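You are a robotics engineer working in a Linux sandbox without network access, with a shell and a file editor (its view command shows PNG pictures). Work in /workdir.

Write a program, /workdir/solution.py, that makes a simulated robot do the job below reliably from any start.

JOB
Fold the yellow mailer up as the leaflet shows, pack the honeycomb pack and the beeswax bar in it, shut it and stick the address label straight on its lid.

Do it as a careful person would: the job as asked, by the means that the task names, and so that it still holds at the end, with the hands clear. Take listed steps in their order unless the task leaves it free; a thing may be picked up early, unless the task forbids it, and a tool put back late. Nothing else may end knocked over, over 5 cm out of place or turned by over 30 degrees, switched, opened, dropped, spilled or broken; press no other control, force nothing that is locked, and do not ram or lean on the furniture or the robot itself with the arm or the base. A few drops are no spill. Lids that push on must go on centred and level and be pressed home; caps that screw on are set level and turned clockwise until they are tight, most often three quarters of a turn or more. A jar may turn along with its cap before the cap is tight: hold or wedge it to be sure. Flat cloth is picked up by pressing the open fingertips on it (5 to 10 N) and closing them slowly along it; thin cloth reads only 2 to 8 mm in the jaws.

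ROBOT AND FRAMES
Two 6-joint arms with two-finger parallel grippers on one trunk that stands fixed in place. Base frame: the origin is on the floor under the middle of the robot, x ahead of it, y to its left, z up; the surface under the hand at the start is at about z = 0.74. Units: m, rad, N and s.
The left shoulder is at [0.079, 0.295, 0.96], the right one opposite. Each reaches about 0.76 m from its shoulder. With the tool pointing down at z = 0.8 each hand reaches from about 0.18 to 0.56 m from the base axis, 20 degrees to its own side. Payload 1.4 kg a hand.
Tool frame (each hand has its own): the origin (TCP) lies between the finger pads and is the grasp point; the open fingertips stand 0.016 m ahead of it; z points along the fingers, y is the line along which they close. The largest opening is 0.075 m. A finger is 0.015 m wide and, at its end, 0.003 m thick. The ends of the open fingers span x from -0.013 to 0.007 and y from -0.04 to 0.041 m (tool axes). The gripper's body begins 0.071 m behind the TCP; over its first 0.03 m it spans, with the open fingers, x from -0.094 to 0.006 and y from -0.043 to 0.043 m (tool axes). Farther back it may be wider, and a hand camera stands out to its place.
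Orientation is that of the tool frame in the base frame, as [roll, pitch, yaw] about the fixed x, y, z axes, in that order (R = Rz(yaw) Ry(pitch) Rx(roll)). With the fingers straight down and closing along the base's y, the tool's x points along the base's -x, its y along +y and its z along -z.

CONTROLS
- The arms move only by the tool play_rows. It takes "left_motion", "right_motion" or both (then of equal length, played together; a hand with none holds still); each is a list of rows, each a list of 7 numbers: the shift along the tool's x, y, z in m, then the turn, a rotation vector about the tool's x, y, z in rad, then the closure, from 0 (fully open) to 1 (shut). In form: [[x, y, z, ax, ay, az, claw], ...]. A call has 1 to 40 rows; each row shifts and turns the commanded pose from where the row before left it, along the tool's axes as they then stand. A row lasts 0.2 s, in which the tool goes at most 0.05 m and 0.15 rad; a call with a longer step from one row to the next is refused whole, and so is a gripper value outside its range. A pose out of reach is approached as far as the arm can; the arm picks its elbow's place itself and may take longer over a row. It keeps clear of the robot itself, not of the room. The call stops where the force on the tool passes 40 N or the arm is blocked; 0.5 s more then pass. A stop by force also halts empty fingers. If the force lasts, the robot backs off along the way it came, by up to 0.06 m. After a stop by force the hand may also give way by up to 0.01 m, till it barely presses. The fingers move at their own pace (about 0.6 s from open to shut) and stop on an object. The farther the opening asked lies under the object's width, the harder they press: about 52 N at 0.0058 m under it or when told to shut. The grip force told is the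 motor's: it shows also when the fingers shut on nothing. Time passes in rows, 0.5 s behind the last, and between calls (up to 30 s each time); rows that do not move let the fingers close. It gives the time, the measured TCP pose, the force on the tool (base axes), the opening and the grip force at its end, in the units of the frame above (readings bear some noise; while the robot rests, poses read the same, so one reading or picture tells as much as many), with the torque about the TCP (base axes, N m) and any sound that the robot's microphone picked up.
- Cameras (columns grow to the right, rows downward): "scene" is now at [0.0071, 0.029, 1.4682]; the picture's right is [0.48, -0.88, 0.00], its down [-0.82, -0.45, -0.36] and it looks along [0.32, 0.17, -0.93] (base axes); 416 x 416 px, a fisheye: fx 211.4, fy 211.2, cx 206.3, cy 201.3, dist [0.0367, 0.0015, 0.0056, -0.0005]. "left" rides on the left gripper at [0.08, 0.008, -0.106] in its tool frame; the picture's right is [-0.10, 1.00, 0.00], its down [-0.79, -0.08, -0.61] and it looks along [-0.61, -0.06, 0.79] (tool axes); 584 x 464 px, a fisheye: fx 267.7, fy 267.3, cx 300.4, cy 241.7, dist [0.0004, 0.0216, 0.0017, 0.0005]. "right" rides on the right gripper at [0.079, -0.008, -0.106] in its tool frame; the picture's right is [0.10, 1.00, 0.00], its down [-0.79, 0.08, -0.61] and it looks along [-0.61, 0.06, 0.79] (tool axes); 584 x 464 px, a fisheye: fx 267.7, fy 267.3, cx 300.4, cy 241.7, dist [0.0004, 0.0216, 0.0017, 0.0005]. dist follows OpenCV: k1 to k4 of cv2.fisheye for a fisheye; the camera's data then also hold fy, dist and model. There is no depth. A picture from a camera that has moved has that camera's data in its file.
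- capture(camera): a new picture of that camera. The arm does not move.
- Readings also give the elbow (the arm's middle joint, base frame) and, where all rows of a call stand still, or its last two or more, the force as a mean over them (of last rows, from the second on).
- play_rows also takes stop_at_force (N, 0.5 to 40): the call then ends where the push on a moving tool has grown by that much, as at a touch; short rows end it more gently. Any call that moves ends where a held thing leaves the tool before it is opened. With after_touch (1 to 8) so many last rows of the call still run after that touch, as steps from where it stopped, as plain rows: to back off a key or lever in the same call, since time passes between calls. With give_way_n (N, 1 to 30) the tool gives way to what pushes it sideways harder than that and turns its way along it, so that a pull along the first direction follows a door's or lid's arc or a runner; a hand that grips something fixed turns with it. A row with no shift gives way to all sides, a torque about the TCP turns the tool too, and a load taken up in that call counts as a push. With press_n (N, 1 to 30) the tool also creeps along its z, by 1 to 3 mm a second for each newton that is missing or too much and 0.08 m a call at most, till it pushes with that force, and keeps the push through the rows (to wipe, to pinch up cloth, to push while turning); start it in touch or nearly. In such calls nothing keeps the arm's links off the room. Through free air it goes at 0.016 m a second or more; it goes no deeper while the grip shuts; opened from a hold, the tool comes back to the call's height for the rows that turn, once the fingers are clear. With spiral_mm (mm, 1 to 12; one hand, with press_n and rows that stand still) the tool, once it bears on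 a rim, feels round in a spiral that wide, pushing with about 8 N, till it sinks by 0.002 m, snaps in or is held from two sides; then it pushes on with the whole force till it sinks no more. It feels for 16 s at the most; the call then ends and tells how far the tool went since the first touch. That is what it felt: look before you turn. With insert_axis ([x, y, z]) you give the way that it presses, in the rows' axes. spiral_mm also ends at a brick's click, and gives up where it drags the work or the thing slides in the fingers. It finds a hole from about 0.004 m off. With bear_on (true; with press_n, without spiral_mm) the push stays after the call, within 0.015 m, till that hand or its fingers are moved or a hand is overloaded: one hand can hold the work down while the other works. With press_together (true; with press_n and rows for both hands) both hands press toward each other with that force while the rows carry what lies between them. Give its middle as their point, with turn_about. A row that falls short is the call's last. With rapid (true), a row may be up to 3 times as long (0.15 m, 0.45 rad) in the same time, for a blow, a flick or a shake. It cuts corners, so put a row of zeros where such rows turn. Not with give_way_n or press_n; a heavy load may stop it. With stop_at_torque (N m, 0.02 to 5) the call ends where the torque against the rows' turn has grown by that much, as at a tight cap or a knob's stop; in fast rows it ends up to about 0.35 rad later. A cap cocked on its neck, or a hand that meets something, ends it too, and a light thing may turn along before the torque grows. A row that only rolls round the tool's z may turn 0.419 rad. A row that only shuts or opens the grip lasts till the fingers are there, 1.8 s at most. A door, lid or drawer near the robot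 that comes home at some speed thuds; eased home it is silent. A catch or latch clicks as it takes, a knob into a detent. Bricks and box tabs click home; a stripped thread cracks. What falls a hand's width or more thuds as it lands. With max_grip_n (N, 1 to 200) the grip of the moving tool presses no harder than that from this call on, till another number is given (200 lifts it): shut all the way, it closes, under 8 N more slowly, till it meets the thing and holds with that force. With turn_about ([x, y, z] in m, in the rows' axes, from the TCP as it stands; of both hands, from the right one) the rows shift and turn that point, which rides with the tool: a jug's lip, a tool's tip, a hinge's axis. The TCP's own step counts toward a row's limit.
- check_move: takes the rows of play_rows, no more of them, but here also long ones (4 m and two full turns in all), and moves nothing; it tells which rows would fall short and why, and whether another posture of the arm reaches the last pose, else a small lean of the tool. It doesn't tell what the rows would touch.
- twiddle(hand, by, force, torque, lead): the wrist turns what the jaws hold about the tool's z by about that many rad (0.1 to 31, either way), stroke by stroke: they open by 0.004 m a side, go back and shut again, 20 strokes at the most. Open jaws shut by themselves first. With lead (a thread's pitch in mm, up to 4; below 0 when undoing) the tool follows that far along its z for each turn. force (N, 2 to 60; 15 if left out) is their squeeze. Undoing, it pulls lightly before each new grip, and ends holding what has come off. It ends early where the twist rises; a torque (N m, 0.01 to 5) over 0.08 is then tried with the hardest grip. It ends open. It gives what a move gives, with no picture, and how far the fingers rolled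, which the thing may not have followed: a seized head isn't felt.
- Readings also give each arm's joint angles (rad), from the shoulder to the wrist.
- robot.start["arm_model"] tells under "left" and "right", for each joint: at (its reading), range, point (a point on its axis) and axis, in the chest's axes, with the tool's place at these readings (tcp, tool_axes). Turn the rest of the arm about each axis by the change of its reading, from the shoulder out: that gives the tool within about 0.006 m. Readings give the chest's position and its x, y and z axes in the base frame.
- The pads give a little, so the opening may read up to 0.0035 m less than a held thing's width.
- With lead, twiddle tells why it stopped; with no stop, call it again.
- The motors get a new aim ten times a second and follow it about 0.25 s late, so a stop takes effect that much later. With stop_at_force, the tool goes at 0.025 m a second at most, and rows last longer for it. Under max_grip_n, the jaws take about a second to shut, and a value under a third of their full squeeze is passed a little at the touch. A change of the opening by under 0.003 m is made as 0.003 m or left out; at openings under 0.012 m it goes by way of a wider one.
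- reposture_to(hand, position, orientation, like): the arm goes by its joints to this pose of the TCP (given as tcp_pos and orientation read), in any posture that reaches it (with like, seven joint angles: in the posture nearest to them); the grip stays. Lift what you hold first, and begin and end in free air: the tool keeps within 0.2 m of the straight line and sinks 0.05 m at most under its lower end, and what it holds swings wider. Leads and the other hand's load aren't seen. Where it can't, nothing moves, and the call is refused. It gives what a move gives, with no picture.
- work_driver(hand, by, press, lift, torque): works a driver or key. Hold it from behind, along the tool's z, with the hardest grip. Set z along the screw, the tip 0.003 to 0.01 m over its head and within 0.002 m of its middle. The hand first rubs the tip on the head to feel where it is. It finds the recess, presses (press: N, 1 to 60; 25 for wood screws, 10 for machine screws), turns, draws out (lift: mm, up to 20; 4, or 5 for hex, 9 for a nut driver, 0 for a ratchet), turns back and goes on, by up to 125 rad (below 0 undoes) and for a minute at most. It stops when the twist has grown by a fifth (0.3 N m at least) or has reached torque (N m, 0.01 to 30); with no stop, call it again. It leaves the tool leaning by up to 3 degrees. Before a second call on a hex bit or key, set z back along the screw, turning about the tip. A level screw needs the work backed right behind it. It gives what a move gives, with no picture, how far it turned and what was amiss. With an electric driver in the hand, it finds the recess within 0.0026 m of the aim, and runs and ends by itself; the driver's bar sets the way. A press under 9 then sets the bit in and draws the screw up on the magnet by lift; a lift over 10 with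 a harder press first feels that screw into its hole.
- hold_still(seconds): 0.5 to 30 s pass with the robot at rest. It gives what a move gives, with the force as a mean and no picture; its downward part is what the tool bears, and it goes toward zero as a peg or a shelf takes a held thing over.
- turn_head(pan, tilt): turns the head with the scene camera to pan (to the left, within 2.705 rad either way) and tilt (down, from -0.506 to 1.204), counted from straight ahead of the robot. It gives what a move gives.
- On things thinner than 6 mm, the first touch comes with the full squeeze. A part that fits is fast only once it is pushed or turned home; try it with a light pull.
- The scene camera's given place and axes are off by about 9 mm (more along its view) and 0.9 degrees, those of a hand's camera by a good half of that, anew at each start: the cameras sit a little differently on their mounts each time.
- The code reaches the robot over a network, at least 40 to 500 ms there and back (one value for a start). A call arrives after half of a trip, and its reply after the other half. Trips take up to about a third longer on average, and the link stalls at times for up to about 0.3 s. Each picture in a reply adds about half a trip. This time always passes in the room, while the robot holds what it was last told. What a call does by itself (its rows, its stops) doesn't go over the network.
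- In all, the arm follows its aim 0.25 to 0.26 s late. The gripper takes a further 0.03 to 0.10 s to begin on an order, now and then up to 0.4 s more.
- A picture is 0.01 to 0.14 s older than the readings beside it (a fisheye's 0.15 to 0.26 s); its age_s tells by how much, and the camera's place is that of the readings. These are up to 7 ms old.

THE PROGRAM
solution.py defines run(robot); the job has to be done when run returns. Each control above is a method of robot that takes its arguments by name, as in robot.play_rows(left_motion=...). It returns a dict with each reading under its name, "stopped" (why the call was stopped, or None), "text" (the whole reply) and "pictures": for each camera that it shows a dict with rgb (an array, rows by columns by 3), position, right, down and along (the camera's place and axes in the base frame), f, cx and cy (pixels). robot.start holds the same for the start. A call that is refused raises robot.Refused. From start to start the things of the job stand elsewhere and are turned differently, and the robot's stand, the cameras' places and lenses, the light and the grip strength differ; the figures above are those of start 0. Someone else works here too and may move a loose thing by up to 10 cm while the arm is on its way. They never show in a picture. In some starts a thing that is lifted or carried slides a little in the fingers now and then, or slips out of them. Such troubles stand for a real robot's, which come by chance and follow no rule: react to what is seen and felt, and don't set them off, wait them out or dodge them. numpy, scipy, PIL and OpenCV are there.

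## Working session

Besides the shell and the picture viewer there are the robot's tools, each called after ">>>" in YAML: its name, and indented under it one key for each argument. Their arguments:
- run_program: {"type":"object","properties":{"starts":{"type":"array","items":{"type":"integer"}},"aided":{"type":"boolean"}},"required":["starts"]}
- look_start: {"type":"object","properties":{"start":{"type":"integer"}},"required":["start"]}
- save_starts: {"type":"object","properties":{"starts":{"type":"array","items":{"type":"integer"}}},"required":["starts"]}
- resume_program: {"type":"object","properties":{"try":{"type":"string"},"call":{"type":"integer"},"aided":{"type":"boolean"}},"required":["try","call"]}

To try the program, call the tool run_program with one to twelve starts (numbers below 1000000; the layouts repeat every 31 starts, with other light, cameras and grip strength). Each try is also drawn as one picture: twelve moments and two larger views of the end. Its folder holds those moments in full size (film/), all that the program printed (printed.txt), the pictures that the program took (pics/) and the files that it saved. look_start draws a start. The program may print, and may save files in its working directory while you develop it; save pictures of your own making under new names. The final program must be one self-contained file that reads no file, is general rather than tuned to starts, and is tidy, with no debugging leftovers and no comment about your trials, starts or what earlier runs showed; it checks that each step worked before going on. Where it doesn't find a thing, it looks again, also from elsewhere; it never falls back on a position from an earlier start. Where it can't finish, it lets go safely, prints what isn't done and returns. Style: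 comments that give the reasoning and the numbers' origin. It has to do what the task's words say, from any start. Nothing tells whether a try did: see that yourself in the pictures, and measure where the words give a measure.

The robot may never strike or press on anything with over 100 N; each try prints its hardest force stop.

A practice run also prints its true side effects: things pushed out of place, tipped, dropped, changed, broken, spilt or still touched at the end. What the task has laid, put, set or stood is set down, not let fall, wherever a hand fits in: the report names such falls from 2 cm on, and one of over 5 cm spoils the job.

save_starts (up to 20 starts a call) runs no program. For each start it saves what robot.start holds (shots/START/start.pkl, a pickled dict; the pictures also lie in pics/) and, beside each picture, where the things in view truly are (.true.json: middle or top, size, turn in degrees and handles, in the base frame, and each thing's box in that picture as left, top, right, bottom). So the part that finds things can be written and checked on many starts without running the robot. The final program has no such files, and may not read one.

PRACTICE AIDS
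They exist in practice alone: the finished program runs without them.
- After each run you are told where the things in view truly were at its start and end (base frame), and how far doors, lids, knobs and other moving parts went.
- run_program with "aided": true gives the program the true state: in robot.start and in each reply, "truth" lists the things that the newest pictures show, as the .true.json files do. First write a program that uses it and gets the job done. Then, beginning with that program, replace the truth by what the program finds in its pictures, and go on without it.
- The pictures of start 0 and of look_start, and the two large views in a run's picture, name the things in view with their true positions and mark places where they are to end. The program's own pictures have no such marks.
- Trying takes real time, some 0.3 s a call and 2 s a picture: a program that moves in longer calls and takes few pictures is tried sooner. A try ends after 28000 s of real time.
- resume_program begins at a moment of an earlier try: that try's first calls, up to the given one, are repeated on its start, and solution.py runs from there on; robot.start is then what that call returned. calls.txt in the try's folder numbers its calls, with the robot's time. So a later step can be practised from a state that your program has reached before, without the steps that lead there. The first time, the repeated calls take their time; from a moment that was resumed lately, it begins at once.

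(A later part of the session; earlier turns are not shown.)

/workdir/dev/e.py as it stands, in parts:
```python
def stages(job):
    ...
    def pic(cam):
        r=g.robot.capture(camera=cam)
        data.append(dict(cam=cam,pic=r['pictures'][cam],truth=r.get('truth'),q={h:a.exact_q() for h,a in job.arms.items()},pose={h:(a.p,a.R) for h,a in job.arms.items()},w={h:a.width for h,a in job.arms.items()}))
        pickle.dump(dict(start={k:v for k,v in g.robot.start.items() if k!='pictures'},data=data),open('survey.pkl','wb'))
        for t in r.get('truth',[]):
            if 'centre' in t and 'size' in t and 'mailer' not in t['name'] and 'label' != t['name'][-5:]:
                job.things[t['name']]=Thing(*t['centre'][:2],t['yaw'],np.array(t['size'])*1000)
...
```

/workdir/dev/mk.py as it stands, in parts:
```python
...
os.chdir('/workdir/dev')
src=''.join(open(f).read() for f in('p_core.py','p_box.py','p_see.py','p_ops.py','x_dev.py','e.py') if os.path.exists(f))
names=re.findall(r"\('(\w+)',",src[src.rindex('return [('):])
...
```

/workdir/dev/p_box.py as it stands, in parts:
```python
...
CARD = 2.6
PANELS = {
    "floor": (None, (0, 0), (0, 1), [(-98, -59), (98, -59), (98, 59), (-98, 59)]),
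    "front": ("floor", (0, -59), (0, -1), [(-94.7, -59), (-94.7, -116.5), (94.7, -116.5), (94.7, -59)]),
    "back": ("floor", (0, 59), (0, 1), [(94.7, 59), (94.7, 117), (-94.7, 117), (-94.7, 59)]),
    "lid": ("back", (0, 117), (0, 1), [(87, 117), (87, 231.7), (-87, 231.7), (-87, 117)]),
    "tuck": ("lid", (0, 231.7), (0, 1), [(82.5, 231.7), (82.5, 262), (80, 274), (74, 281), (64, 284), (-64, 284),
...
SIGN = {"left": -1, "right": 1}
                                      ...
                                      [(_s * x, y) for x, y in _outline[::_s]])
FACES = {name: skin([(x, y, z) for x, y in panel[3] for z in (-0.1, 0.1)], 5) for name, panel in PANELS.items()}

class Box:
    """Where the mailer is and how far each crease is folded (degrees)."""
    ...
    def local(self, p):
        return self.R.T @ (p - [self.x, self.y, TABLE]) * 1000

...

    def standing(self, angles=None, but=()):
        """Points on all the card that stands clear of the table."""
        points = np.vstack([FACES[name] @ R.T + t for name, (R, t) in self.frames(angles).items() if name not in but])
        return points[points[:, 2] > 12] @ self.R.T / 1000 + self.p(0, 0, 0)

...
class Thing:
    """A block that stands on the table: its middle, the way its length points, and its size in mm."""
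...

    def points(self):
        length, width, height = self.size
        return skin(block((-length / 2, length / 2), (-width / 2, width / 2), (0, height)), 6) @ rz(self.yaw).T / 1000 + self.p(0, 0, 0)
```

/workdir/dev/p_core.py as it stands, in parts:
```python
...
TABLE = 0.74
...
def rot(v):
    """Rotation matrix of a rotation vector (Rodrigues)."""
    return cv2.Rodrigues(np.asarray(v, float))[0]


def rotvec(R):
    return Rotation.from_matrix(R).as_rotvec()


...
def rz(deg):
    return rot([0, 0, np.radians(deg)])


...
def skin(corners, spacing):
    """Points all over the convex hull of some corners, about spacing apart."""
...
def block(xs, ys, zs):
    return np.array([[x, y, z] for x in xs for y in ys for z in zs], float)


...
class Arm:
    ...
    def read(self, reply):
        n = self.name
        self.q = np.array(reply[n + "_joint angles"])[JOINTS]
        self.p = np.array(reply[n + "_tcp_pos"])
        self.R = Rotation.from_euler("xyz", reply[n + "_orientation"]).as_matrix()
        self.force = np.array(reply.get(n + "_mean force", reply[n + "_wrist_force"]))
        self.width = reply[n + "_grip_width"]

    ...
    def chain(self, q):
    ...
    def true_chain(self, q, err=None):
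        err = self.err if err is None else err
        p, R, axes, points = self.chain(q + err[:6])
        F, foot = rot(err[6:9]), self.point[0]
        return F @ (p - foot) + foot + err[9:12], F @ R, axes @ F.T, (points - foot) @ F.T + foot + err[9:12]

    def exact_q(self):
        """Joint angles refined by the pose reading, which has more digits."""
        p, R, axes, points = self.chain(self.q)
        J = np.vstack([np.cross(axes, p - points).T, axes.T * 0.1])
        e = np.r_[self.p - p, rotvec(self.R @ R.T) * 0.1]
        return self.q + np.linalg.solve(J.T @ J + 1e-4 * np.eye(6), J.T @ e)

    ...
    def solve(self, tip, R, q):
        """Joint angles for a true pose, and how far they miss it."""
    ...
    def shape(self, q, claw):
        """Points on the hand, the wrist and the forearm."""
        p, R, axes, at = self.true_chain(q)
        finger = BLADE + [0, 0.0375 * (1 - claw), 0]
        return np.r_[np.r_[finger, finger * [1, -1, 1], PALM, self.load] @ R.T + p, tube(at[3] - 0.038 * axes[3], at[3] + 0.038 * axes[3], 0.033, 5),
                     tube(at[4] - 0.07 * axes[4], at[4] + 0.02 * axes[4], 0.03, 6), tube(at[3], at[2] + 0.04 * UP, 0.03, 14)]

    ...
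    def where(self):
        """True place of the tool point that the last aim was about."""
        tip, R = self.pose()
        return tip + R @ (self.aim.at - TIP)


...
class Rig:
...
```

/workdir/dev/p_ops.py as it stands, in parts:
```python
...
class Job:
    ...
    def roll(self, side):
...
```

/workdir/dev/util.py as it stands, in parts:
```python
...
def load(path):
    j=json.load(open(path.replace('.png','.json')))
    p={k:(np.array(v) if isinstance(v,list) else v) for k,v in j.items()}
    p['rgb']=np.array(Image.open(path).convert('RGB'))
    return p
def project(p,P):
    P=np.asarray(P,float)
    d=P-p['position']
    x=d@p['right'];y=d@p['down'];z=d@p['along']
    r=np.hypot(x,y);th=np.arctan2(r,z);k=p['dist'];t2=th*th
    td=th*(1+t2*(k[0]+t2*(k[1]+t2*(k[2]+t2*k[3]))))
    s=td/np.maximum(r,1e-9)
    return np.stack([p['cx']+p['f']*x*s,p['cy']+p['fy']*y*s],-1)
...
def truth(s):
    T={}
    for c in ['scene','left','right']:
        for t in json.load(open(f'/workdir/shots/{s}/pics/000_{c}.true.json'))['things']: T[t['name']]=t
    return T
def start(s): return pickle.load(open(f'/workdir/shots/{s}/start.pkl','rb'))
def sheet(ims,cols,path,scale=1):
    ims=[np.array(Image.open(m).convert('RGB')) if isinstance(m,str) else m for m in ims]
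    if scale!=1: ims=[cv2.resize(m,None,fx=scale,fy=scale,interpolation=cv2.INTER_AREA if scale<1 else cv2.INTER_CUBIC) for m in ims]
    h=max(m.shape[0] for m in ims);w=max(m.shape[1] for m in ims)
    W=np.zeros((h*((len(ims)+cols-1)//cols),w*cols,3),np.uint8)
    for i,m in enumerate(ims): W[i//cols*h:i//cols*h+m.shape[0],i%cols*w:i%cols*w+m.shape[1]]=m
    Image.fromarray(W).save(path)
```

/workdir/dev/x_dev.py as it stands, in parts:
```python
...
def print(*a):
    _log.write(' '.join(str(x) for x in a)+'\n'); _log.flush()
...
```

```bash
cd /workdir/dev; python3 -c "
from util import *
np.set_printoptions(precision=0,suppress=True,linewidth=170)
for s in (8,3,14,23,0):
    m=start(s)['arm_model']
    print(s,[np.degrees(np.array(m[h]['range'])[[0,1,3,4,5,6]]).ravel() for h in('left','right')][0])
    print('  ',np.degrees(np.array(m['right']['range'])[[0,1,3,4,5,6]]).ravel())
names=set()
for s in range(31):
    T=truth(s);names|={n for n in T if 'mailer' not in n}
    f=lambda n:'%4d %4d %4d'%(T[n]['centre'][0]*1000,T[n]['centre'][1]*1000,T[n]['yaw']) if n in T else ' '*14
    print('%2d'%s,'|'.join(f(n) for n in('yellow mailer','address label','beeswax bar','honeycomb pack')),[(n[:7],f(n)) for n in T if 'mailer' not in n and n not in('address label','beeswax bar','honeycomb pack','label feeder')])
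print(names)
"; python3 -c "
from util import *
sheet([f'/workdir/runs/049_start{s}/pics/'+sorted(f for f in __import__('os').listdir(f'/workdir/runs/049_start{s}/pics') if f.endswith('scene.png'))[-1] for s in(8,3,14)],3,'/workdir/v.png',1.3)"
```

```text
8 [-148.  173.  -88.  118.    2.  175.  -88.   88.    2.  178. -118.  118.]
   [-148.  173.  -88.  118.    2.  175.  -88.   88.    2.  178. -118.  118.]
3 [-148.  173.  -88.  118.    2.  175.  -88.   88.    2.  178. -118.  118.]
   [-148.  173.  -88.  118.    2.  175.  -88.   88.    2.  178. -118.  118.]
14 [-148.  173.  -88.  118.    2.  175.  -88.   88.    2.  178. -118.  118.]
   [-148.  173.  -88.  118.    2.  175.  -88.   88.    2.  178. -118.  118.]
23 [-148.  173.  -88.  118.    2.  175.  -88.   88.    2.  178. -118.  118.]
   [-148.  173.  -88.  118.    2.  175.  -88.   88.    2.  178. -118.  118.]
0 [-148.  173.  -88.  118.    2.  175.  -88.   88.    2.  178. -118.  118.]
   [-148.  173.  -88.  118.    2.  175.  -88.   88.    2.  178. -118.  118.]
 0  403  110  177| 436 -332 -115| 412  455   39| 457  314  162 []
 1  430   -4 -122| 377 -308 -109| 222  326    5| 416  325  175 []
 2  474   51  158| 629 -254  -87| 666  220 -119| 474  350  -31 []
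 3  495   37  -47| 438 -233  -81| 498  331  -99| 453  489   28 []
 4  395  -30  -84| 427 -411  -71| 433  297  156| 286  279 -176 []
 5  462   65  159| 432 -396 -102| 475  266   71| 324  332  130 []
 6  455    0   50| 408 -382 -119| 348  326   -1| 476  297  178 []
 7  447   40  -18| 345 -260  -75| 297  312  -65| 546  441   32 []
 8  393  112  117| 326 -194  -73| 400  381  -61| 553  401    6 []
 9  401  -23 -131| 460 -429  -55| 540  260  -31| 389  322 -110 []
10  377  179  -81| 386 -244  -74| 497  451   52| 388  483  -52 []
11  444 -156 -121| 473 -472  -70| 428   95   24| 570  262  104 []
12  355  136  -58| 348 -255  -64| 411  404 -101| 311  542  -85 []
13  365   19  -85| 419 -298  -80| 482  368   90| 504  275  177 []
14  536   94  147| 581 -204  -89| 517  377   18| 408  365  -75 []
15  450   47 -153| 343 -415 -104| 486  274 -111| 371  278  -71 []
16  417  108  -92| 539 -226 -103| 590  345  -79| 348  468  -18 []
17  388  -61  -41| 496 -329  -62| 346  413   11| 314  279  -92 []
18  406  160  176| 368 -269  -56| 581  432  -21| 414  564  133 []
19  447   -3 -122| 382 -352  -81| 617  235  161| 397  328 -115 []
20  507   85   99| 471 -224 -101| 360  342  -29| 490  371  -87 []
21  435  -75 -101| 519 -328  -96| 278  114 -138| 483  292  -90 []
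22  352   92  -83| 337 -225 -120| 447  405  180| 294  400 -153 []
23  359  -12  -89| 385 -329 -125| 333  310  158| 346  441 -119 []
24  442   78 -147| 518 -302  -61| 332  305 -105| 434  303  -24 []
25  448  128   95| 482 -247 -115| 585  376   16| 441  420 -107 []
26  360   24  -74| 316 -281 -102| 300  302  164| 358  409   36 []
27  382   20   35| 313 -221  -92| 509  477   52| 395  488   27 []
28  356  121 -151| 511 -285 -106| 464  442   25| 351  306   11 []
29  415  -13  -30| 535 -334  -63| 528  354   74| 410  282   74 []
30  510  -99   74| 464 -398 -104| 576  227   54| 412  231 -180 []
{'beeswax bar', 'honeycomb pack', 'label feeder', 'address label'}
```

View /workdir/v.png

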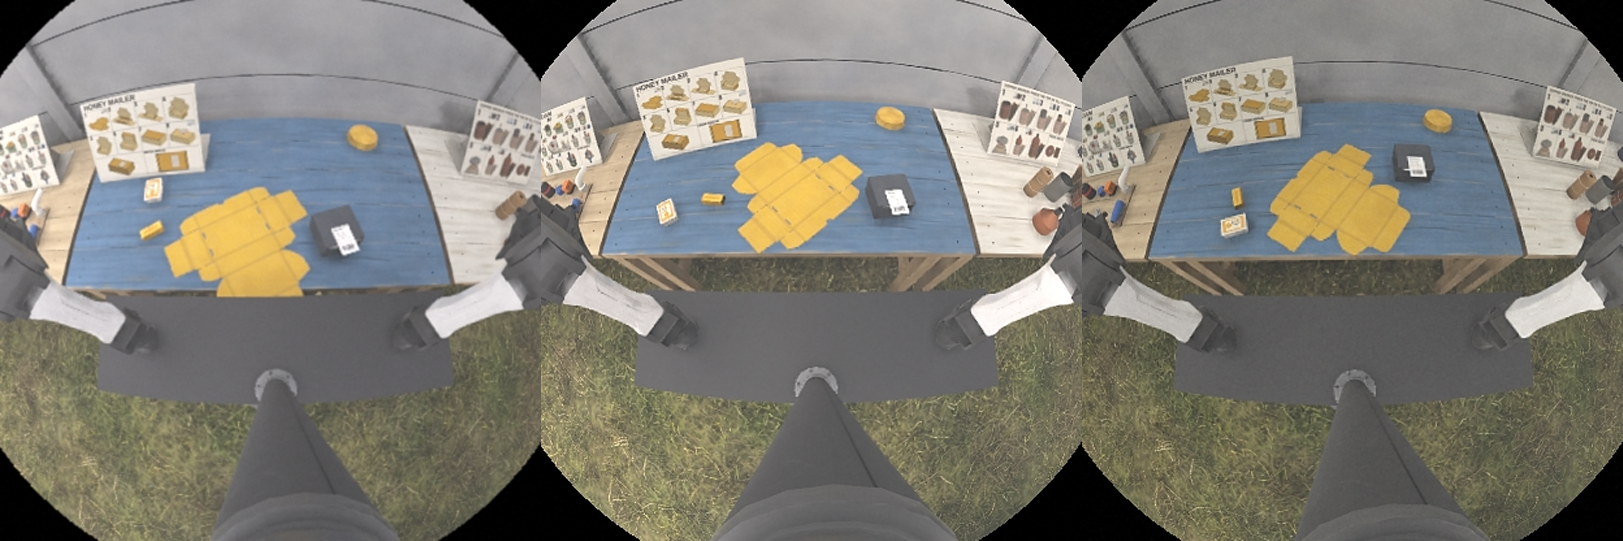

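```bash
cd /workdir/dev; cat > /tmp/col.py <<'EOF'
import sys;sys.path.insert(0,'/workdir/dev')
from util import *
np.set_printoptions(precision=2,suppress=True,linewidth=170)
rows=[]
for s in range(31):
    st=start(s);T=truth(s);o=[]
    for c in('scene','left','right'):
        f=st['pictures'][c]['rgb'].astype(np.float32);f=cv2.GaussianBlur(f,(0,0),1)
        R,G,B=f[...,0],f[...,1],f[...,2];S=R+G+B+30
        u=(R-B)/S
        h,e=np.histogram(u[S>90],np.arange(-.4,.6,.01));h=np.convolve(h,[1,2,3,2,1],'same');e=e[:-1]+.005
        pk=lambda a,b:e[(e>a)&(e<b)][np.argmax(h[(e>a)&(e<b)])]
        b=pk(-.4,-.08);y=pk(.2,.6);g=pk(-.07,.07)
        o+=[b,g,y,np.median(S[np.abs(u-b)<.02])/3,np.median(S[np.abs(u-y)<.02])/3]
    rows.append(o)
rows=np.array(rows).reshape(31,3,5)
print(rows.min(0),rows.max(0),np.median(rows,0),sep='\n')
p=start(3)['pictures']['left'];print({k:repr(v) for k,v in p.items() if k!='rgb'})
EOF
python3 /tmp/col.py; ls ../runs/045_start23/pics | head; python3 -c "
from util import *
D=pickle.load(open('/workdir/runs/049_start8/survey.pkl','rb'))['data']
np.set_printoptions(precision=6)
print(D[1]['pic']['along'],D[1]['pic']['position'],D[1]['pose']['left'][0])
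sheet([d['pic']['rgb'] for d in D[1:25:2]],4,'/workdir/v.png',0.55)
"
```

```text
[[ -0.13  -0.03   0.22 117.86 141.43]
 [ -0.14  -0.02   0.21 122.97 149.96]
 [ -0.13  -0.05   0.23 116.39 149.05]]
[[ -0.08   0.04   0.29 155.39 187.06]
 [ -0.08   0.05   0.29 190.35 216.04]
 [ -0.08   0.05   0.29 168.01 205.72]]
[[ -0.1   -0.     0.25 140.12 170.88]
 [ -0.09   0.02   0.26 144.52 174.22]
 [ -0.1    0.01   0.26 139.28 172.26]]
{'position': 'array([0.26, 0.27, 1.06])', 'right': 'array([0.1 , 0.99, 0.01])', 'down': 'array([ 0.78, -0.08,  0.62])', 'along': 'array([ 0.61, -0.06, -0.79])', 'f': '267.7', 'cx': '300.4', 'cy': '241.7', 'fy': '267.3', 'dist': 'array([0.  , 0.02, 0.  , 0.  ])', 'model': "'fisheye'", 'age_s': '0.184'}
281_scene.json
281_scene.png
302_scene.json
302_scene.png
[ 0.2588 -0.9374 -0.2331] [0.3325 0.3189 0.8738] [0.3671 0.1945 0.8405]
```

View /workdir/v.png

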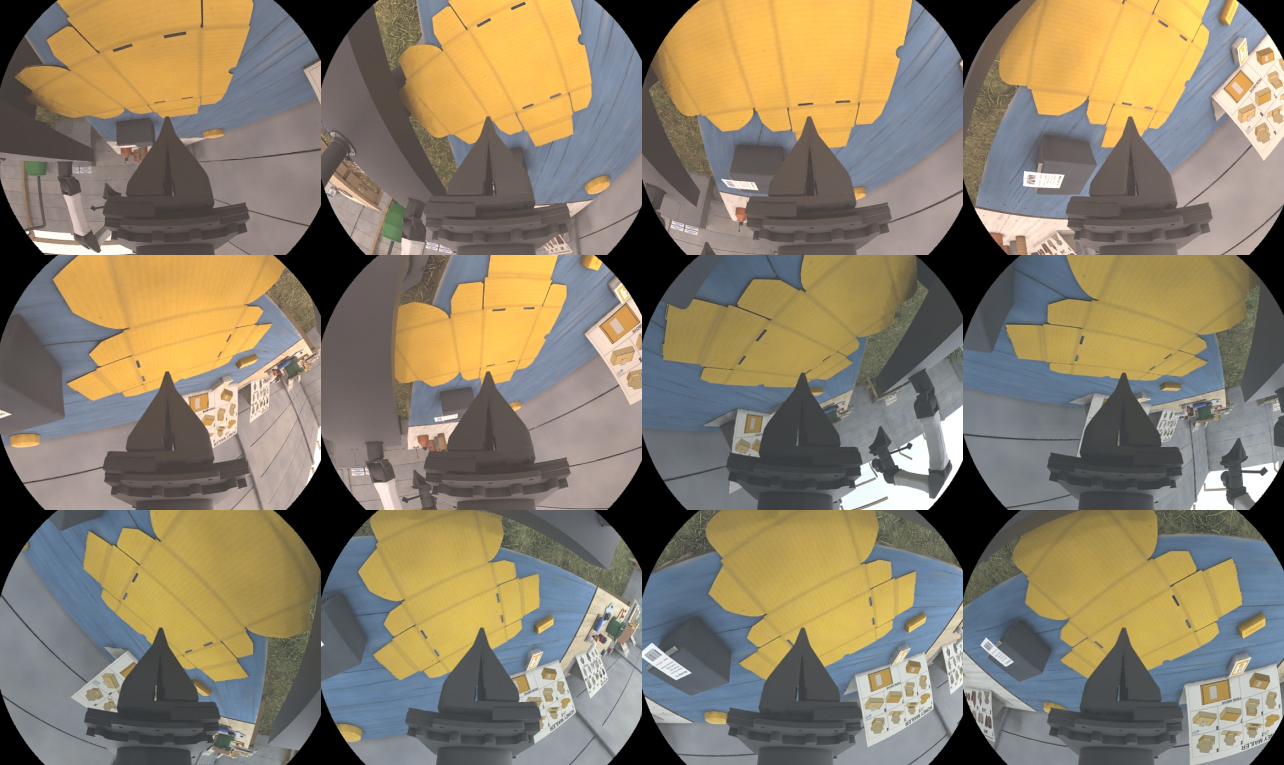

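```bash
cd /workdir/dev; cat > /tmp/col.py <<'EOF'
import sys;sys.path.insert(0,'/workdir/dev')
from util import *
np.set_printoptions(precision=2,suppress=True,linewidth=170)
warm=lambda c:(c[...,0]-c[...,2])/(c.sum(-1)+30)
def norm(p):
    f=cv2.GaussianBlur(p['rgb'].astype(np.float32),(0,0),0.7);w=warm(f)
    t=np.median(f[w<np.percentile(w,2)+0.03],axis=0);return f*np.array([105,130,160])/t,t
ims=[];ts=[]
P=[pickle.load(open(f'/workdir/runs/049_start{s}/survey.pkl','rb'))['data'][i]['pic'] for s,i in((8,0),(3,0),(14,0),(8,7),(8,21),(3,20))]
for p in P:
    f,t=norm(p);w=warm(f);print(t)
    if f.shape[0]==416: f=f[60:250,50:370];w=w[60:250,50:370];k=1.8
    else: f=f[:340];w=w[:340];k=0.99
    c=cv2.applyColorMap(np.clip((w+0.2)*500,0,255).astype(np.uint8),cv2.COLORMAP_NIPY_SPECTRAL if hasattr(cv2,'COLORMAP_NIPY_SPECTRAL') else cv2.COLORMAP_TURBO)[...,::-1]
    ims+=[cv2.resize(np.clip(f,0,255).astype(np.uint8),None,fx=k,fy=k),cv2.resize(c,None,fx=k,fy=k)]
sheet(ims[:2]+ims[4:6]+ims[6:10],2,'/workdir/v.png')
V={}
for s in range(31):
    st=start(s);T=truth(s)
    for c in('scene','left','right'):
        p=st['pictures'][c];f,t=norm(p);ts.append(t)
        seen={t['name'] for t in json.load(open(f'/workdir/shots/{s}/pics/000_{c}.true.json'))['things']}
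        if c!='scene': continue
        for n,off in(('label feeder',(0.04,0,0.037)),('address label',(0,0,0)),('beeswax bar',(0,0,0.01)),('honeycomb pack',(0,0,0.013))):
            if n in seen:
                u,v=project(p,np.array(T[n]['centre'])+off).astype(int);q=f[v-2:v+3,u-2:u+3].reshape(-1,3)
                if len(q): V.setdefault(n,[]).append((np.median(warm(q)),np.median(q.mean(1))))
print(np.min(ts,0),np.max(ts,0))
for n in V: print(n,np.percentile(V[n],[10,25,50,75,90],axis=0).T)
EOF
python3 /tmp/col.py
```

```text
[114.21 135.28 161.99]
[120.27 142.   166.05]
[100.65 119.89 138.76]
[131.13 141.92 160.7 ]
[101.99 127.1  153.98]
[ 94.99 111.6  128.58]
[ 85.22 105.05 124.23] [147.58 178.18 215.28]
address label [[ -0.03  -0.03  -0.02  -0.02  -0.01]
 [133.63 226.35 233.79 240.77 246.1 ]]
beeswax bar [[ -0.04  -0.02   0.08   0.21   0.22]
 [ 84.43 101.52 141.53 162.95 170.1 ]]
honeycomb pack [[  0.02   0.03   0.04   0.06   0.07]
 [152.88 203.03 206.15 215.08 222.25]]
label feeder [[ -0.05  -0.05  -0.05  -0.04  -0.03]
 [ 98.19 103.58 105.95 107.76 156.72]]
```

View /workdir/v.png

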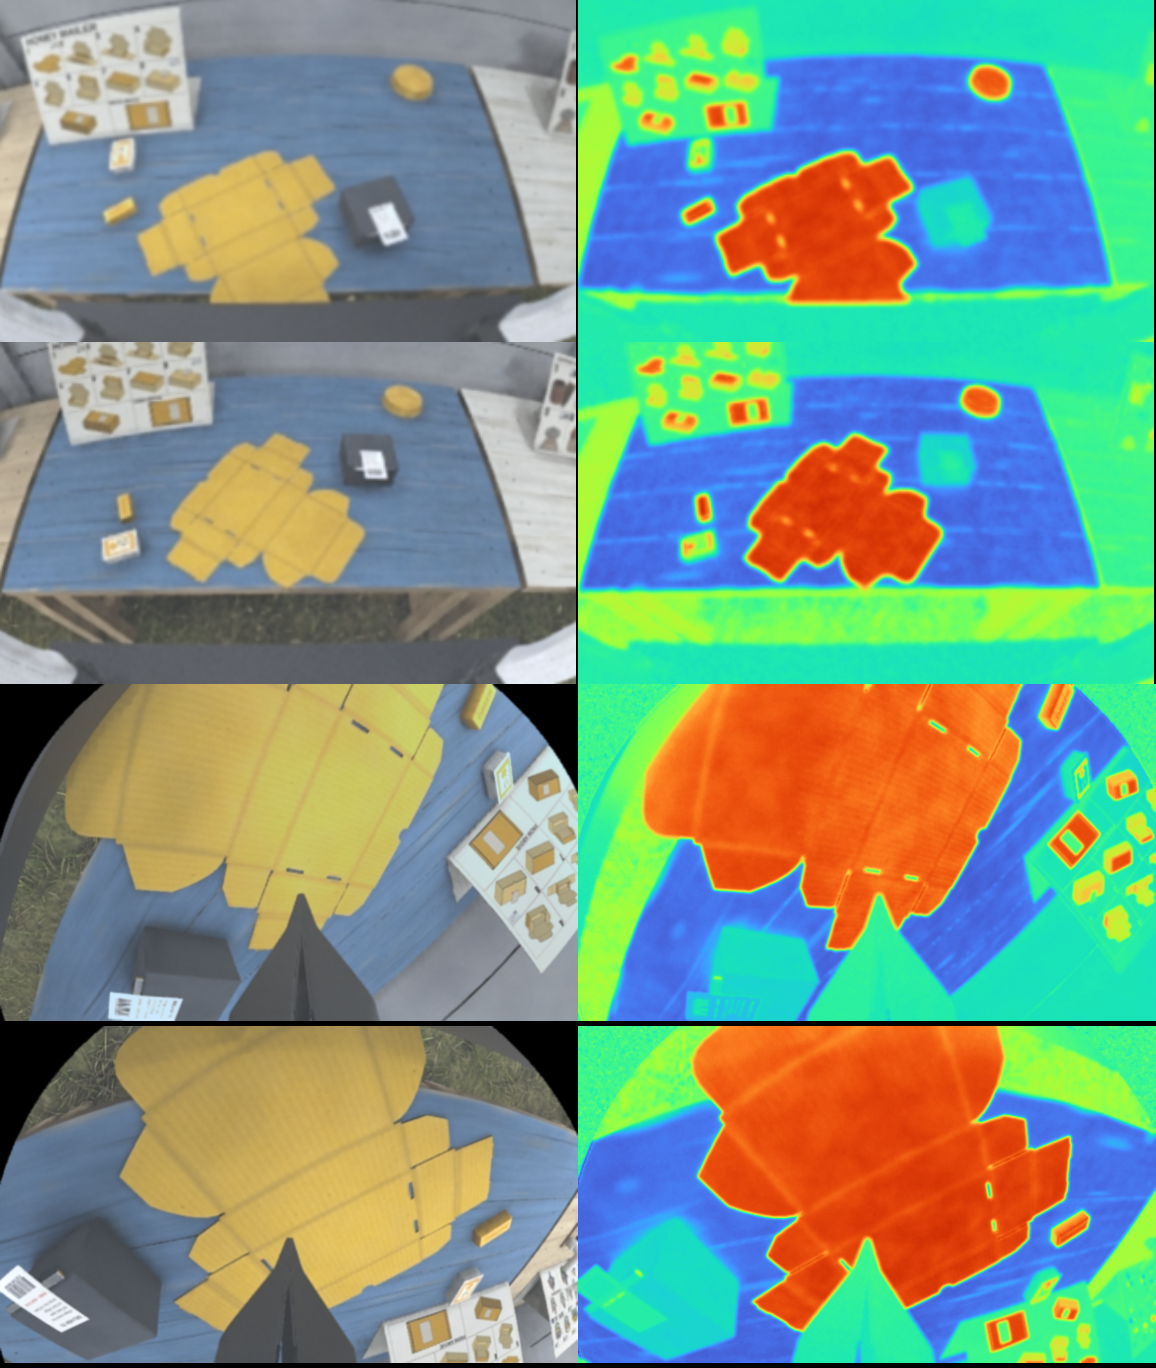

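```bash
cd /workdir/dev; python3 - <<'EOF'
s=open('p_box.py').read()
s=s.replace('''FACES = {name''','''SLABS = [(name, np.array([(x, y, z) for x, y in outline for z in (-CARD / 2, CARD / 2)])) for name, (*_, outline) in PANELS.items()]
SLABS += [(side + " inner", block((s * 218, s * 220.5), (t * 21, t * 41), (-CARD / 2, CARD / 2))) for side, s in SIGN.items() for t in (-1, 1)]
FACES = {name''')
s=s.replace('''    def standing(self''','''    def at(self, x, y, yaw, **angles):
        return Box(x, y, yaw, {**self.angles, **angles})

    def bodies(self):
        """The corners of each convex part, in the base frame."""
        frames, R, middle = self.frames(), self.R, self.p(0, 0, 0)
        return [(corners @ frames[name][0].T + frames[name][1]) @ R.T / 1000 + middle for name, corners in SLABS]

    def standing(self''')
s=s[:s.index('    def points(self):')]+'''    def at(self, x, y, yaw):
        return Thing(x, y, yaw, self.size, self.base)

    def bodies(self):
        length, width, height = self.size
        return [block((-length / 2, length / 2), (-width / 2, width / 2), (0, height)) @ rz(self.yaw).T / 1000 + self.p(0, 0, 0)]

    def points(self):
        return skin(self.bodies()[0], 0.006)
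'''
open('p_box.py','w').write(s)
EOF
cat > p_see.py <<'EOF'


# A raster over the table, on which pictures and shapes are compared: rows run along x, columns along y.
CELL = 0.0025
CORNER = np.array([0.05, -0.85])
RASTER = np.stack(np.meshgrid(np.arange(400), np.arange(680), indexing="ij"), -1) * CELL + CORNER


def cells(xy):
    """Column and row of places on the table."""
    return ((xy - CORNER) / CELL)[..., ::-1]


def grown(mask, by):
    return cv2.distanceTransform(np.uint8(~mask), cv2.DIST_L2, 5) * CELL <= by


def warmth(rgb):
    return (rgb[..., 0] - rgb[..., 2]) / (rgb.sum(-1) + 30)


class View:
    """A picture and the true place of its camera. Things are found by their outlines against the blue table."""

    def __init__(self, picture, p, R):
        self.lens, self.p, self.R = picture, p, R
        rgb = cv2.GaussianBlur(picture["rgb"].astype(np.float32), (0, 0), 0.7)
        # The bluest pixels are the table's; giving it one colour takes the camera's cast and brightness out.
        # The warmth is then -0.13 for the table, -0.05 to 0 for grey and white, and 0.22 for yellow.
        warm = warmth(rgb)
        self.rgb = rgb * np.float32([105, 130, 160] / np.median(rgb[warm < np.percentile(warm, 2) + 0.03], axis=0))
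        warm, light = warmth(self.rgb), self.rgb.mean(-1)
        table, yellow, white = (warm < -0.085) & (light < 190), warm > 0.1, (light > 190) & (warm < 0.05)
        kinds = {"yellow": (yellow, table), "pale": (~table & (light > 135), table), "dark": (~table & ~yellow & (light < 125), table),
                 "white": (white, yellow | (light < 170))}
        # 1 where a pixel has the colour of that kind of thing, -1 where it has that of its background
        self.signs = {kind: np.float32(inside) - outside for kind, (inside, outside) in kinds.items()}
        self.maps = {}

    def project(self, points):
        d = (points - self.p) @ self.R
        r = np.hypot(d[..., 0], d[..., 1]) + 1e-9
        angle = np.arctan2(r, d[..., 2])
        scale = angle * np.polyval([*self.lens["dist"][::-1], 1], angle ** 2) / r
        return d[..., :2] * scale[..., None] * [self.lens["f"], self.lens["fy"]] + [self.lens["cx"], self.lens["cy"]]

    def shadow(self, points):
        """Where the rays through some points meet the table."""
        d = points - self.p
        return self.p[:2] + d[..., :2] * (TABLE - self.p[2]) / np.minimum(d[..., 2:], -0.01)

    def pixels(self, image, uv):
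        return cv2.remap(image, np.float32(uv), None, cv2.INTER_LINEAR)

    def map(self, kind):
        if kind not in self.maps:
            self.maps[kind] = self.pixels(self.signs[kind], self.project(np.dstack([RASTER, np.full(RASTER.shape[:2], TABLE)])))
        return self.maps[kind]

    def covers(self, *things):
        """The cells of the raster that some things hide from this camera."""
        mask = np.zeros(RASTER.shape[:2], np.uint8)
        for thing in things:
            for body in thing.bodies():
                cv2.fillConvexPoly(mask, cv2.convexHull(np.int32(cells(self.shadow(body)) * 16)), 1, shift=4)
        return mask > 0

    def match(self, thing, kind, reach, turns, known=()):
        """Slide and turn a thing's silhouette to where it is filled and has background all round: the thing there, and a score up to 1."""
        pad = int(reach / CELL)
        signs = np.pad(np.where(grown(self.covers(*known), 0.004), np.float32(-1), self.map(kind)) if known else self.map(kind), pad)
        best = (-1, thing)
        for turn in turns:
            inside = self.covers(thing.at(thing.x, thing.y, thing.yaw + turn))
            if not inside.any():
                continue
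            near = grown(inside, 0.012)
            col, row, width, height = cv2.boundingRect(np.uint8(near))
            template = (inside / inside.sum() - (near & ~inside) / (near & ~inside).sum())[row:row + height, col:col + width]
            scores = cv2.matchTemplate(signs[row:row + height + 2 * pad, col:col + width + 2 * pad], np.float32(template / 2), cv2.TM_CCORR)
            _, score, _, (dy, dx) = cv2.minMaxLoc(scores)
            if score > best[0]:
                best = (score, thing.at(thing.x + (dx - pad) * CELL, thing.y + (dy - pad) * CELL, thing.yaw + turn))
        return best[1], best[0]

    def outline(self, bodies):
        """Points on the silhouette of some convex bodies, as mixtures of their corners, and the outward normals in the picture."""
        corners = np.vstack(bodies)
        flat, uv = self.shadow(corners), self.project(corners)
        firsts = np.cumsum([0] + [len(body) for body in bodies])
        hulls = [a + cv2.convexHull(np.float32(flat[a:b] * 1000), returnPoints=False)[:, 0] for a, b in zip(firsts, firsts[1:])]
        tail, head = np.concatenate(hulls), np.concatenate([np.roll(hull, -1) for hull in hulls])
        side = (flat[head] - flat[tail]) @ [[0, -1], [1, 0]]
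        side /= np.linalg.norm(side, axis=1, keepdims=True) + 1e-12
        counts = np.minimum(np.linalg.norm(uv[head] - uv[tail], axis=1) // 3, 30).astype(int)
        edge = np.repeat(np.arange(len(tail)), counts)
        mix = np.zeros((len(edge), len(corners)))
        mix[range(len(edge)), head[edge]] = along = np.concatenate([(np.arange(n) + 0.5) / max(n, 1) for n in counts])
        mix[range(len(edge)), tail[edge]] = 1 - along
        points = mix @ corners
        # a point counts where no other body lies within three pixels of it
        beyond = self.shadow(points) + side[edge] * 3 * np.linalg.norm(points - self.p, axis=1, keepdims=True) / self.lens["f"]
        outside = beyond @ side.T > np.sum(flat[tail] * side, 1)
        free = np.logical_or.reduceat(outside, np.cumsum([0] + [len(hull) for hull in hulls[:-1]]), axis=1).all(1)
        at = self.project(points)
        normal = (self.project(points + 1e-3 * (corners[head] - corners[tail])[edge]) - at) @ [[0, 1], [-1, 0]]
        return mix[free], at[free], (normal / np.linalg.norm(normal, axis=1, keepdims=True))[free]

    def edges(self, at, normal, kind, radius):
        """Along each normal, how far off the step from the thing's colour to its background lies, and whether there is one."""
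        steps = np.arange(-radius - 3, radius + 3.1, 0.5)
        uv = at[:, None] + steps[:, None] * normal[:, None]
        rgb, sign = self.pixels(self.rgb, uv), self.pixels(self.signs[kind], uv)
        slope = np.linalg.norm(rgb[:, 4:-8] - rgb[:, 8:-4], axis=2) * (1 - 0.5 * np.abs(steps[6:-6]) / radius)
        slope *= (sign[:, 1:-11] > 0.5) & (sign[:, 11:-1] < -0.5)
        k = slope.argmax(1)
        window = rgb[np.arange(len(k))[:, None], k[:, None] + np.arange(13)]
        step = window[:, 0] - window[:, -1]
        # the edge lies where the blurred step would hold the same amount of the thing's colour
        share = np.einsum("nkc,nc->nk", window - window[:, -1:], step) / (np.sum(step ** 2, 1, keepdims=True) + 1e-6)
        return steps[k] + (np.clip(share, 0, 1).sum(1) - 0.5) / 2, slope.max(1) > 0

    def fit(self, make, spread, kind, radii):
        """Fit the bodies make(x) to the picture, with x expected about 0 within spread. Gives x, its information
        matrix, and the part of the outline that was found where the fit puts it."""
        spread = np.r_[spread, 0.5]
        x, H, found = np.zeros(len(spread)), np.eye(len(spread)), 0.0
        for radius in radii:
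            mix, at, normal = self.outline(make(x[:-1] * spread[:-1]))
            if len(at) == 0:
                break
            off, seen = self.edges(at, normal, kind, radius)
            # the last unknown is a bias in pixels, by which blur and shading move all edges outward
            J = [np.sum((self.project(mix @ np.vstack(make(((x + dx) * spread)[:-1]))) - at) * normal, 1) / 0.01 for dx in np.eye(len(x))[:-1] * 0.01]
            J = np.c_[np.transpose(J), np.full(len(at), spread[-1])][seen]
            off, step = off[seen] - x[-1] * spread[-1], np.zeros(len(x))
            for scale in np.geomspace(radius, max(radius / 6, 0.6), 6):
                weight = 1 / (1 + ((off - J @ step) / scale) ** 2) ** 2
                H = J.T @ (J * weight[:, None]) + np.eye(len(x))
                step = np.linalg.solve(H, J.T @ (off * weight) - x)
            x, found = x + step, np.sum(np.abs(off - J @ step) < 1.5) / len(at)
        return (x * spread)[:-1], np.linalg.inv((np.linalg.inv(H) * np.outer(spread, spread))[:-1, :-1]), found

    def refine(self, thing, kind, loose=None, radii=(5, 3, 2)):
        """The thing's place by its edges. loose: the creases that are fitted too, with the doubt about each in degrees."""
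        loose = loose or {}
        moved = lambda x: thing.at(thing.x + x[0], thing.y + x[1], thing.yaw + x[2], **{n: thing.angles[n] + d for n, d in zip(loose, x[3:])})
        x, _, found = self.fit(lambda x: moved(x).bodies(), [0.01, 0.01, 8, *loose.values()], kind, radii)
        return moved(x), found


class Eyes:
    """Takes pictures, and learns from the flat blank where the cameras and the hands truly are."""

    # The errors to expect. Of an arm: joint offsets, turn and shift of its foot, turn and shift of its camera.
    ARM = np.repeat([0.03, 0.02, 0.003, 0.008, 0.004], [6, 3, 3, 3, 3])
    HEAD = np.array([0.012, 0.012, 0.012, 0.006, 0.006, 0.009])
    # what that leaves unexplained in one picture: sag and play of the joints
    PLAY = np.repeat([0.002, 0.0007], 3)

    def __init__(self, rig):
        self.rig = rig
        self.head = np.zeros(6)
        self.blanks, self.sights = [], []

    def place(self, camera, picture, q, err):
        """The camera's true place and axes, for given errors."""
        p, R = np.array(picture["position"]), Rotation.from_matrix(np.c_[picture["right"], picture["down"], picture["along"]]).as_matrix()
        if camera == "scene":
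            return p + R @ err[3:], R @ rot(err[:3])
        arm = self.rig.arms[camera]
        (p0, R0), (p1, R1) = arm.chain(q)[:2], arm.true_chain(q, err)[:2]
        return p1 + R1 @ (R0.T @ (p - p0) + err[15:]), R1 @ rot(err[12:15]) @ R0.T @ R

    def view(self, camera="scene"):
        picture, arm = self.rig.robot.capture(camera=camera)["pictures"][camera], self.rig.arms.get(camera)
        q = arm.exact_q() if arm else None
        view = View(picture, *self.place(camera, picture, q, arm.err if arm else self.head))
        view.source = (camera, picture, q)
        return view

    def sight(self, view):
        """Note where a camera stands as told by the newest blank's outline. Tells whether the blank was seen well."""
        blank = self.blanks[-1]
        seen, _ = view.match(blank, "yellow", 0.04, range(-9, 10, 3))
        bodies = seen.bodies()
        # to turn and shift the camera is to move the blank the other way
        x, H, found = view.fit(lambda x: [(body - view.p - x[3:]) @ rot(x[:3]) + view.p for body in bodies],
                               np.repeat([0.04, 0.012], 3), "yellow", (20, 12, 7, 4, 2, 2))
        good = found > 0.3
        if good:
            weights = np.linalg.cholesky(np.linalg.inv(np.linalg.inv(H) * 4 + np.diag(self.PLAY ** 2))).T
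            self.sights.append((view.source, len(self.blanks) - 1, seen, view.p + x[3:], rot(x[:3]) @ view.R, weights))
        self.found = found
        return good

    def calibrate(self):
        """The errors of both arms and the head's camera, and the blank's places, that explain all sights best."""
        spread = np.r_[self.ARM, self.ARM, self.HEAD, [0.03, 0.03, 3] * len(self.blanks)]
        start = np.r_[np.zeros(42), np.ravel([(b.x, b.y, b.yaw) for b in self.blanks])]

        def misfit(x):
            v = start + x * spread
            errors, out = dict(left=v[:18], right=v[18:36], scene=v[36:42]), [x]
            for (camera, picture, q), k, seen, p, R, weights in self.sights:
                blank = Box(*v[42 + 3 * k:45 + 3 * k])
                p1, R1 = self.place(camera, picture, q, errors[camera])
                out.append(weights @ np.r_[rotvec(seen.R @ blank.R.T @ R1 @ R.T), seen.p(*blank.local(p1)) - p])
            return np.concatenate(out)

        now = np.r_[self.rig.arms["left"].err, self.rig.arms["right"].err, self.head, start[42:]]
        fit = least_squares(misfit, (now - start) / spread, loss="soft_l1", f_scale=2.5, max_nfev=6)
        v = start + fit.x * spread
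        self.rig.arms["left"].err, self.rig.arms["right"].err, self.head = v[:18], v[18:36], v[36:42]
        self.blanks = [Box(*pose) for pose in v[42:].reshape(-1, 3)]
        self.res = fit.fun[len(v):].reshape(-1, 6)
EOF
cat > lib.py <<'EOF'
import pickle,json,glob,sys,time,numpy as np,cv2
from PIL import Image
for _f in('p_core.py','p_box.py','p_see.py'): exec(compile(open('/workdir/dev/'+_f).read(),_f,'exec'))
from util import sheet,truth,start,load
np.set_printoptions(precision=1,suppress=True,linewidth=170)
def rawview(p): return View(p,np.array(p['position']),Rotation.from_matrix(np.c_[p['right'],p['down'],p['along']]).as_matrix())
def draw(v,*things,k=2,crop=None):
    im=cv2.resize(v.lens['rgb'],None,fx=k,fy=k,interpolation=cv2.INTER_CUBIC)
    for t in things:
        mix,at,n=v.outline(t.bodies())
        for a in at: cv2.circle(im,tuple(np.int32(((a+.5)*k-.5)*16)),12,(255,0,0),-1,cv2.LINE_AA,4)
    return im if crop is None else im[crop[1]*k:crop[3]*k,crop[0]*k:crop[2]*k]
def wrap(a,m=360): return (a+m/2)%m-m/2
EOF
cat > t_cal.py <<'EOF'
from lib import *
class R0:
    def __init__(s,st): s.start=st
    def capture(s,camera): return dict(pictures={camera:s.d['pic']})
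for s in (8,3,14):
    S=pickle.load(open(f'/workdir/runs/049_start{s}/survey.pkl','rb'));r=R0(S['start']);rig=Rig(r);E=Eyes(rig);T=truth(s)
    def view(d):
        r.d=d
        for h,a in rig.arms.items(): a.q=d['q'][h];a.p,a.R=d['pose'][h]
        return E.view(d['cam'])
    D=S['data'];t0=time.time();v=view(D[0])
    b,sc=v.match(Box(0.45,0,0),'yellow',0.3,range(0,360,6));b,f=v.refine(b,'yellow')
    print(s,'blank',np.array([b.x,b.y])*1000,round(b.yaw,1),round(sc,2),round(f,2),T['yellow mailer']['centre'],T['yellow mailer']['yaw'],round(time.time()-t0,1))
    E.blanks.append(b);F=[]
    for i,d in enumerate(D):
        E.sight(view(d));F.append(E.found)
        if i in(1,13): E.calibrate()
    print(np.array(F)*100,round(time.time()-t0,1));E.calibrate();b=E.blanks[0]
    print('  ',np.array([b.x,b.y])*1000,round(b.yaw,1),'res',E.res.std(0),np.abs(E.res).max(1),round(time.time()-t0,1))
    for h,a in rig.arms.items(): print('  ',h,np.degrees(a.err[:9]),a.err[9:12]*1000,np.degrees(a.err[12:15]),a.err[15:]*1000)
    print('   head',np.degrees(E.head[:3]),E.head[3:]*1000)
    v=view(D[-1]);b,f=v.refine(b,'yellow');tm=T['yellow mailer'];tb=Box(*tm['centre'][:2],tm['yaw']);known=[b];th=[]
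    for n,kind,size,x0,base in(('beeswax bar','yellow',(75,32,20),(0.42,0.33),TABLE),('honeycomb pack','pale',(84,57,27),(0.42,0.33),TABLE),('label feeder','dark',(120,118,75),(0.45,-0.3),TABLE),('address label','white',(50,80,0.2),(0.45,-0.3),0.8155)):
        t,sc=v.match(Thing(*x0,0,size,base),kind,0.35,range(0,180,10),known if n[0]!='a' else ());t,sc2=v.match(t,kind,0.03,range(-8,9,4),known if n[0]!='a' else ());t,f=v.refine(t,kind);known.append(t)
        print('  ',n,round(sc,2),round(sc2,2),round(f,2),(b.local(t.p(0,0,0))-tb.local(np.array(T[n]['centre'])))[:2],round(wrap(t.yaw-T[n]['yaw'],90 if 'feeder' in n else 180),1))
    Image.fromarray(draw(v,*known,k=4,crop=(50,70,370,240))).save(f'/tmp/s{s}.png')
sheet([f'/tmp/s{s}.png' for s in(8,3)],1,'/workdir/v.png')
EOF
python3 t_cal.py
```

```text
8 blank [397.1  99.9] 117.7 0.59 0.69 [0.393, 0.112, 0.741] 117.0 0.7
[68.9 40.4 49.3 40.6 40.8 27.6 41.6 39.3 61.1 52.9 53.4 51.6 40.9 51.5 42.1 51.5 50.4 47.5 64.  63.2 59.8 57.3 59.9 57.  48.2 68.9] 9.1
   [400.4 112.6] 116.3 res [0.6 0.6 0.7 0.5 0.5 0.5] [0.6 0.9 0.7 0.6 0.9 1.3 0.8 1.5 1.3 1.8 0.4 1.1 0.8 0.6 1.2 0.7 1.4 0.6 0.8 0.8 1.1 1.1 0.8 0.8 0.4] 13.9
   left [-0.1  0.2  0.5 -3.2 -1.9  0.   0.2 -0.7  0.1] [-1.7  2.5 -1.2] [ 0.2 -0.2  0.1] [-2.7 -2.3  4.1]
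   right [-0.8 -0.8  0.9 -1.1 -3.1  0.4 -0.5 -0.4 -0.4] [ 1.7 -3.8 -3.6] [-0.4  0.  -0.1] [0.5 4.7 1.3]
   head [ 0.1 -0.7  1.2] [-4.6  0.2  2. ]
   beeswax bar 0.59 0.59 1.0 [0.2 0.2] -4.5
   honeycomb pack 0.62 0.67 0.83 [ 0.9 -6.4] -0.4
   label feeder 0.71 0.76 0.72 [2.6 4.1] -0.3
   address label 0.83 0.85 1.0 [0.4 1.8] -0.0
3 blank [514.8  19.3] 312.8 0.55 0.88 [0.495, 0.037, 0.741] -47.0 0.7
[87.4 69.  56.9 19.  71.  77.7 50.8 53.1 58.4 60.  83.  85.9 53.1 70.4 58.3 53.5 58.4 70.3 62.  81.8 77.2 52.  51.4 49.  74.2 86.6] 9.1
   [494.1  42.8] 313.0 res [0.5 0.5 1.1 0.5 0.7 0.5] [0.6 0.4 1.7 0.5 1.5 1.3 1.6 0.9 1.7 1.  1.1 2.3 0.9 0.7 0.9 1.2 1.1 1.  1.  2.2 1.1 0.4 0.9 0.8 0.5] 11.7
   left [-0.1  0.3  0.2  0.5  0.2 -3.6  0.3 -0.2  0.1] [ 1.5 -0.7 -1.9] [-0.  -0.2  0.2] [-6.5 -1.9  7.5]
   right [-0.5 -0.2  0.5 -0.6 -3.4 -1.6 -0.8 -0.4 -0.2] [-0.3 -0.3 -2.7] [-0.   0.3 -0.1] [-3.7 -0.2  6.7]
   head [-0.7 -1.2 -0.2] [-3.8  5.7  1.5]
   beeswax bar 0.62 0.63 0.93 [-1.4  0.2] -1.1
   honeycomb pack 0.73 0.83 1.0 [-1.4  8.1] -1.7
   label feeder 0.74 0.75 0.8 [3.  0.6] 0.6
   address label 0.85 0.84 1.0 [ 4.2 -0.5] 0.8
14 blank [545.9  91.7] 147.3 0.55 0.88 [0.536, 0.094, 0.741] 147.0 0.5
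[87.4 74.6 61.6 50.1 62.5 62.4 76.  53.2 54.3 60.4 59.4 76.2 80.8 62.  60.3 66.4 69.8 64.1 76.5 65.  68.3 80.5 67.1 77.2 68.  86.5] 6.6
   [534.6  90.8] 146.5 res [0.7 0.4 1.  0.5 0.6 0.6] [0.2 1.4 1.1 1.3 0.8 0.8 1.5 2.1 1.4 0.9 2.  0.8 0.9 0.8 1.4 1.  0.8 1.  1.4 1.4 2.  0.6 1.1 0.8 0.6 0.2] 9.3
   left [-0.1  0.6  0.6 -1.4 -1.8 -2.   0.2 -0.6  0. ] [-0.7 -0.9  0.9] [0.3 0.1 0.1] [ 3.9  1.7 -1.5]
   right [ 0.1 -0.3  0.5  0.5  1.3 -2.3 -0.5  0.1  0. ] [ 1.2  0.8 -0.5] [-0.2  0.4 -0.1] [  6.5  -1.2 -10.1]
   head [-0.5 -0.1  0.6] [-0.5  2.6  1.7]
   beeswax bar 0.59 0.61 0.92 [ 1.1 -1.4] -0.4
   honeycomb pack 0.84 0.85 1.0 [-0.9 -5. ] -0.8Traceback (most recent call last):
  File "/workdir/dev/t_cal.py", line 25, in <module>
    print('  ',n,round(sc,2),round(sc2,2),round(f,2),(b.local(t.p(0,0,0))-tb.local(np.array(T[n]['centre'])))[:2],round(wrap(t.yaw-T[n]['yaw'],90 if 'feeder' in n else 180),1))
                                                                                            ~^^^
KeyError: 'label feeder'
```

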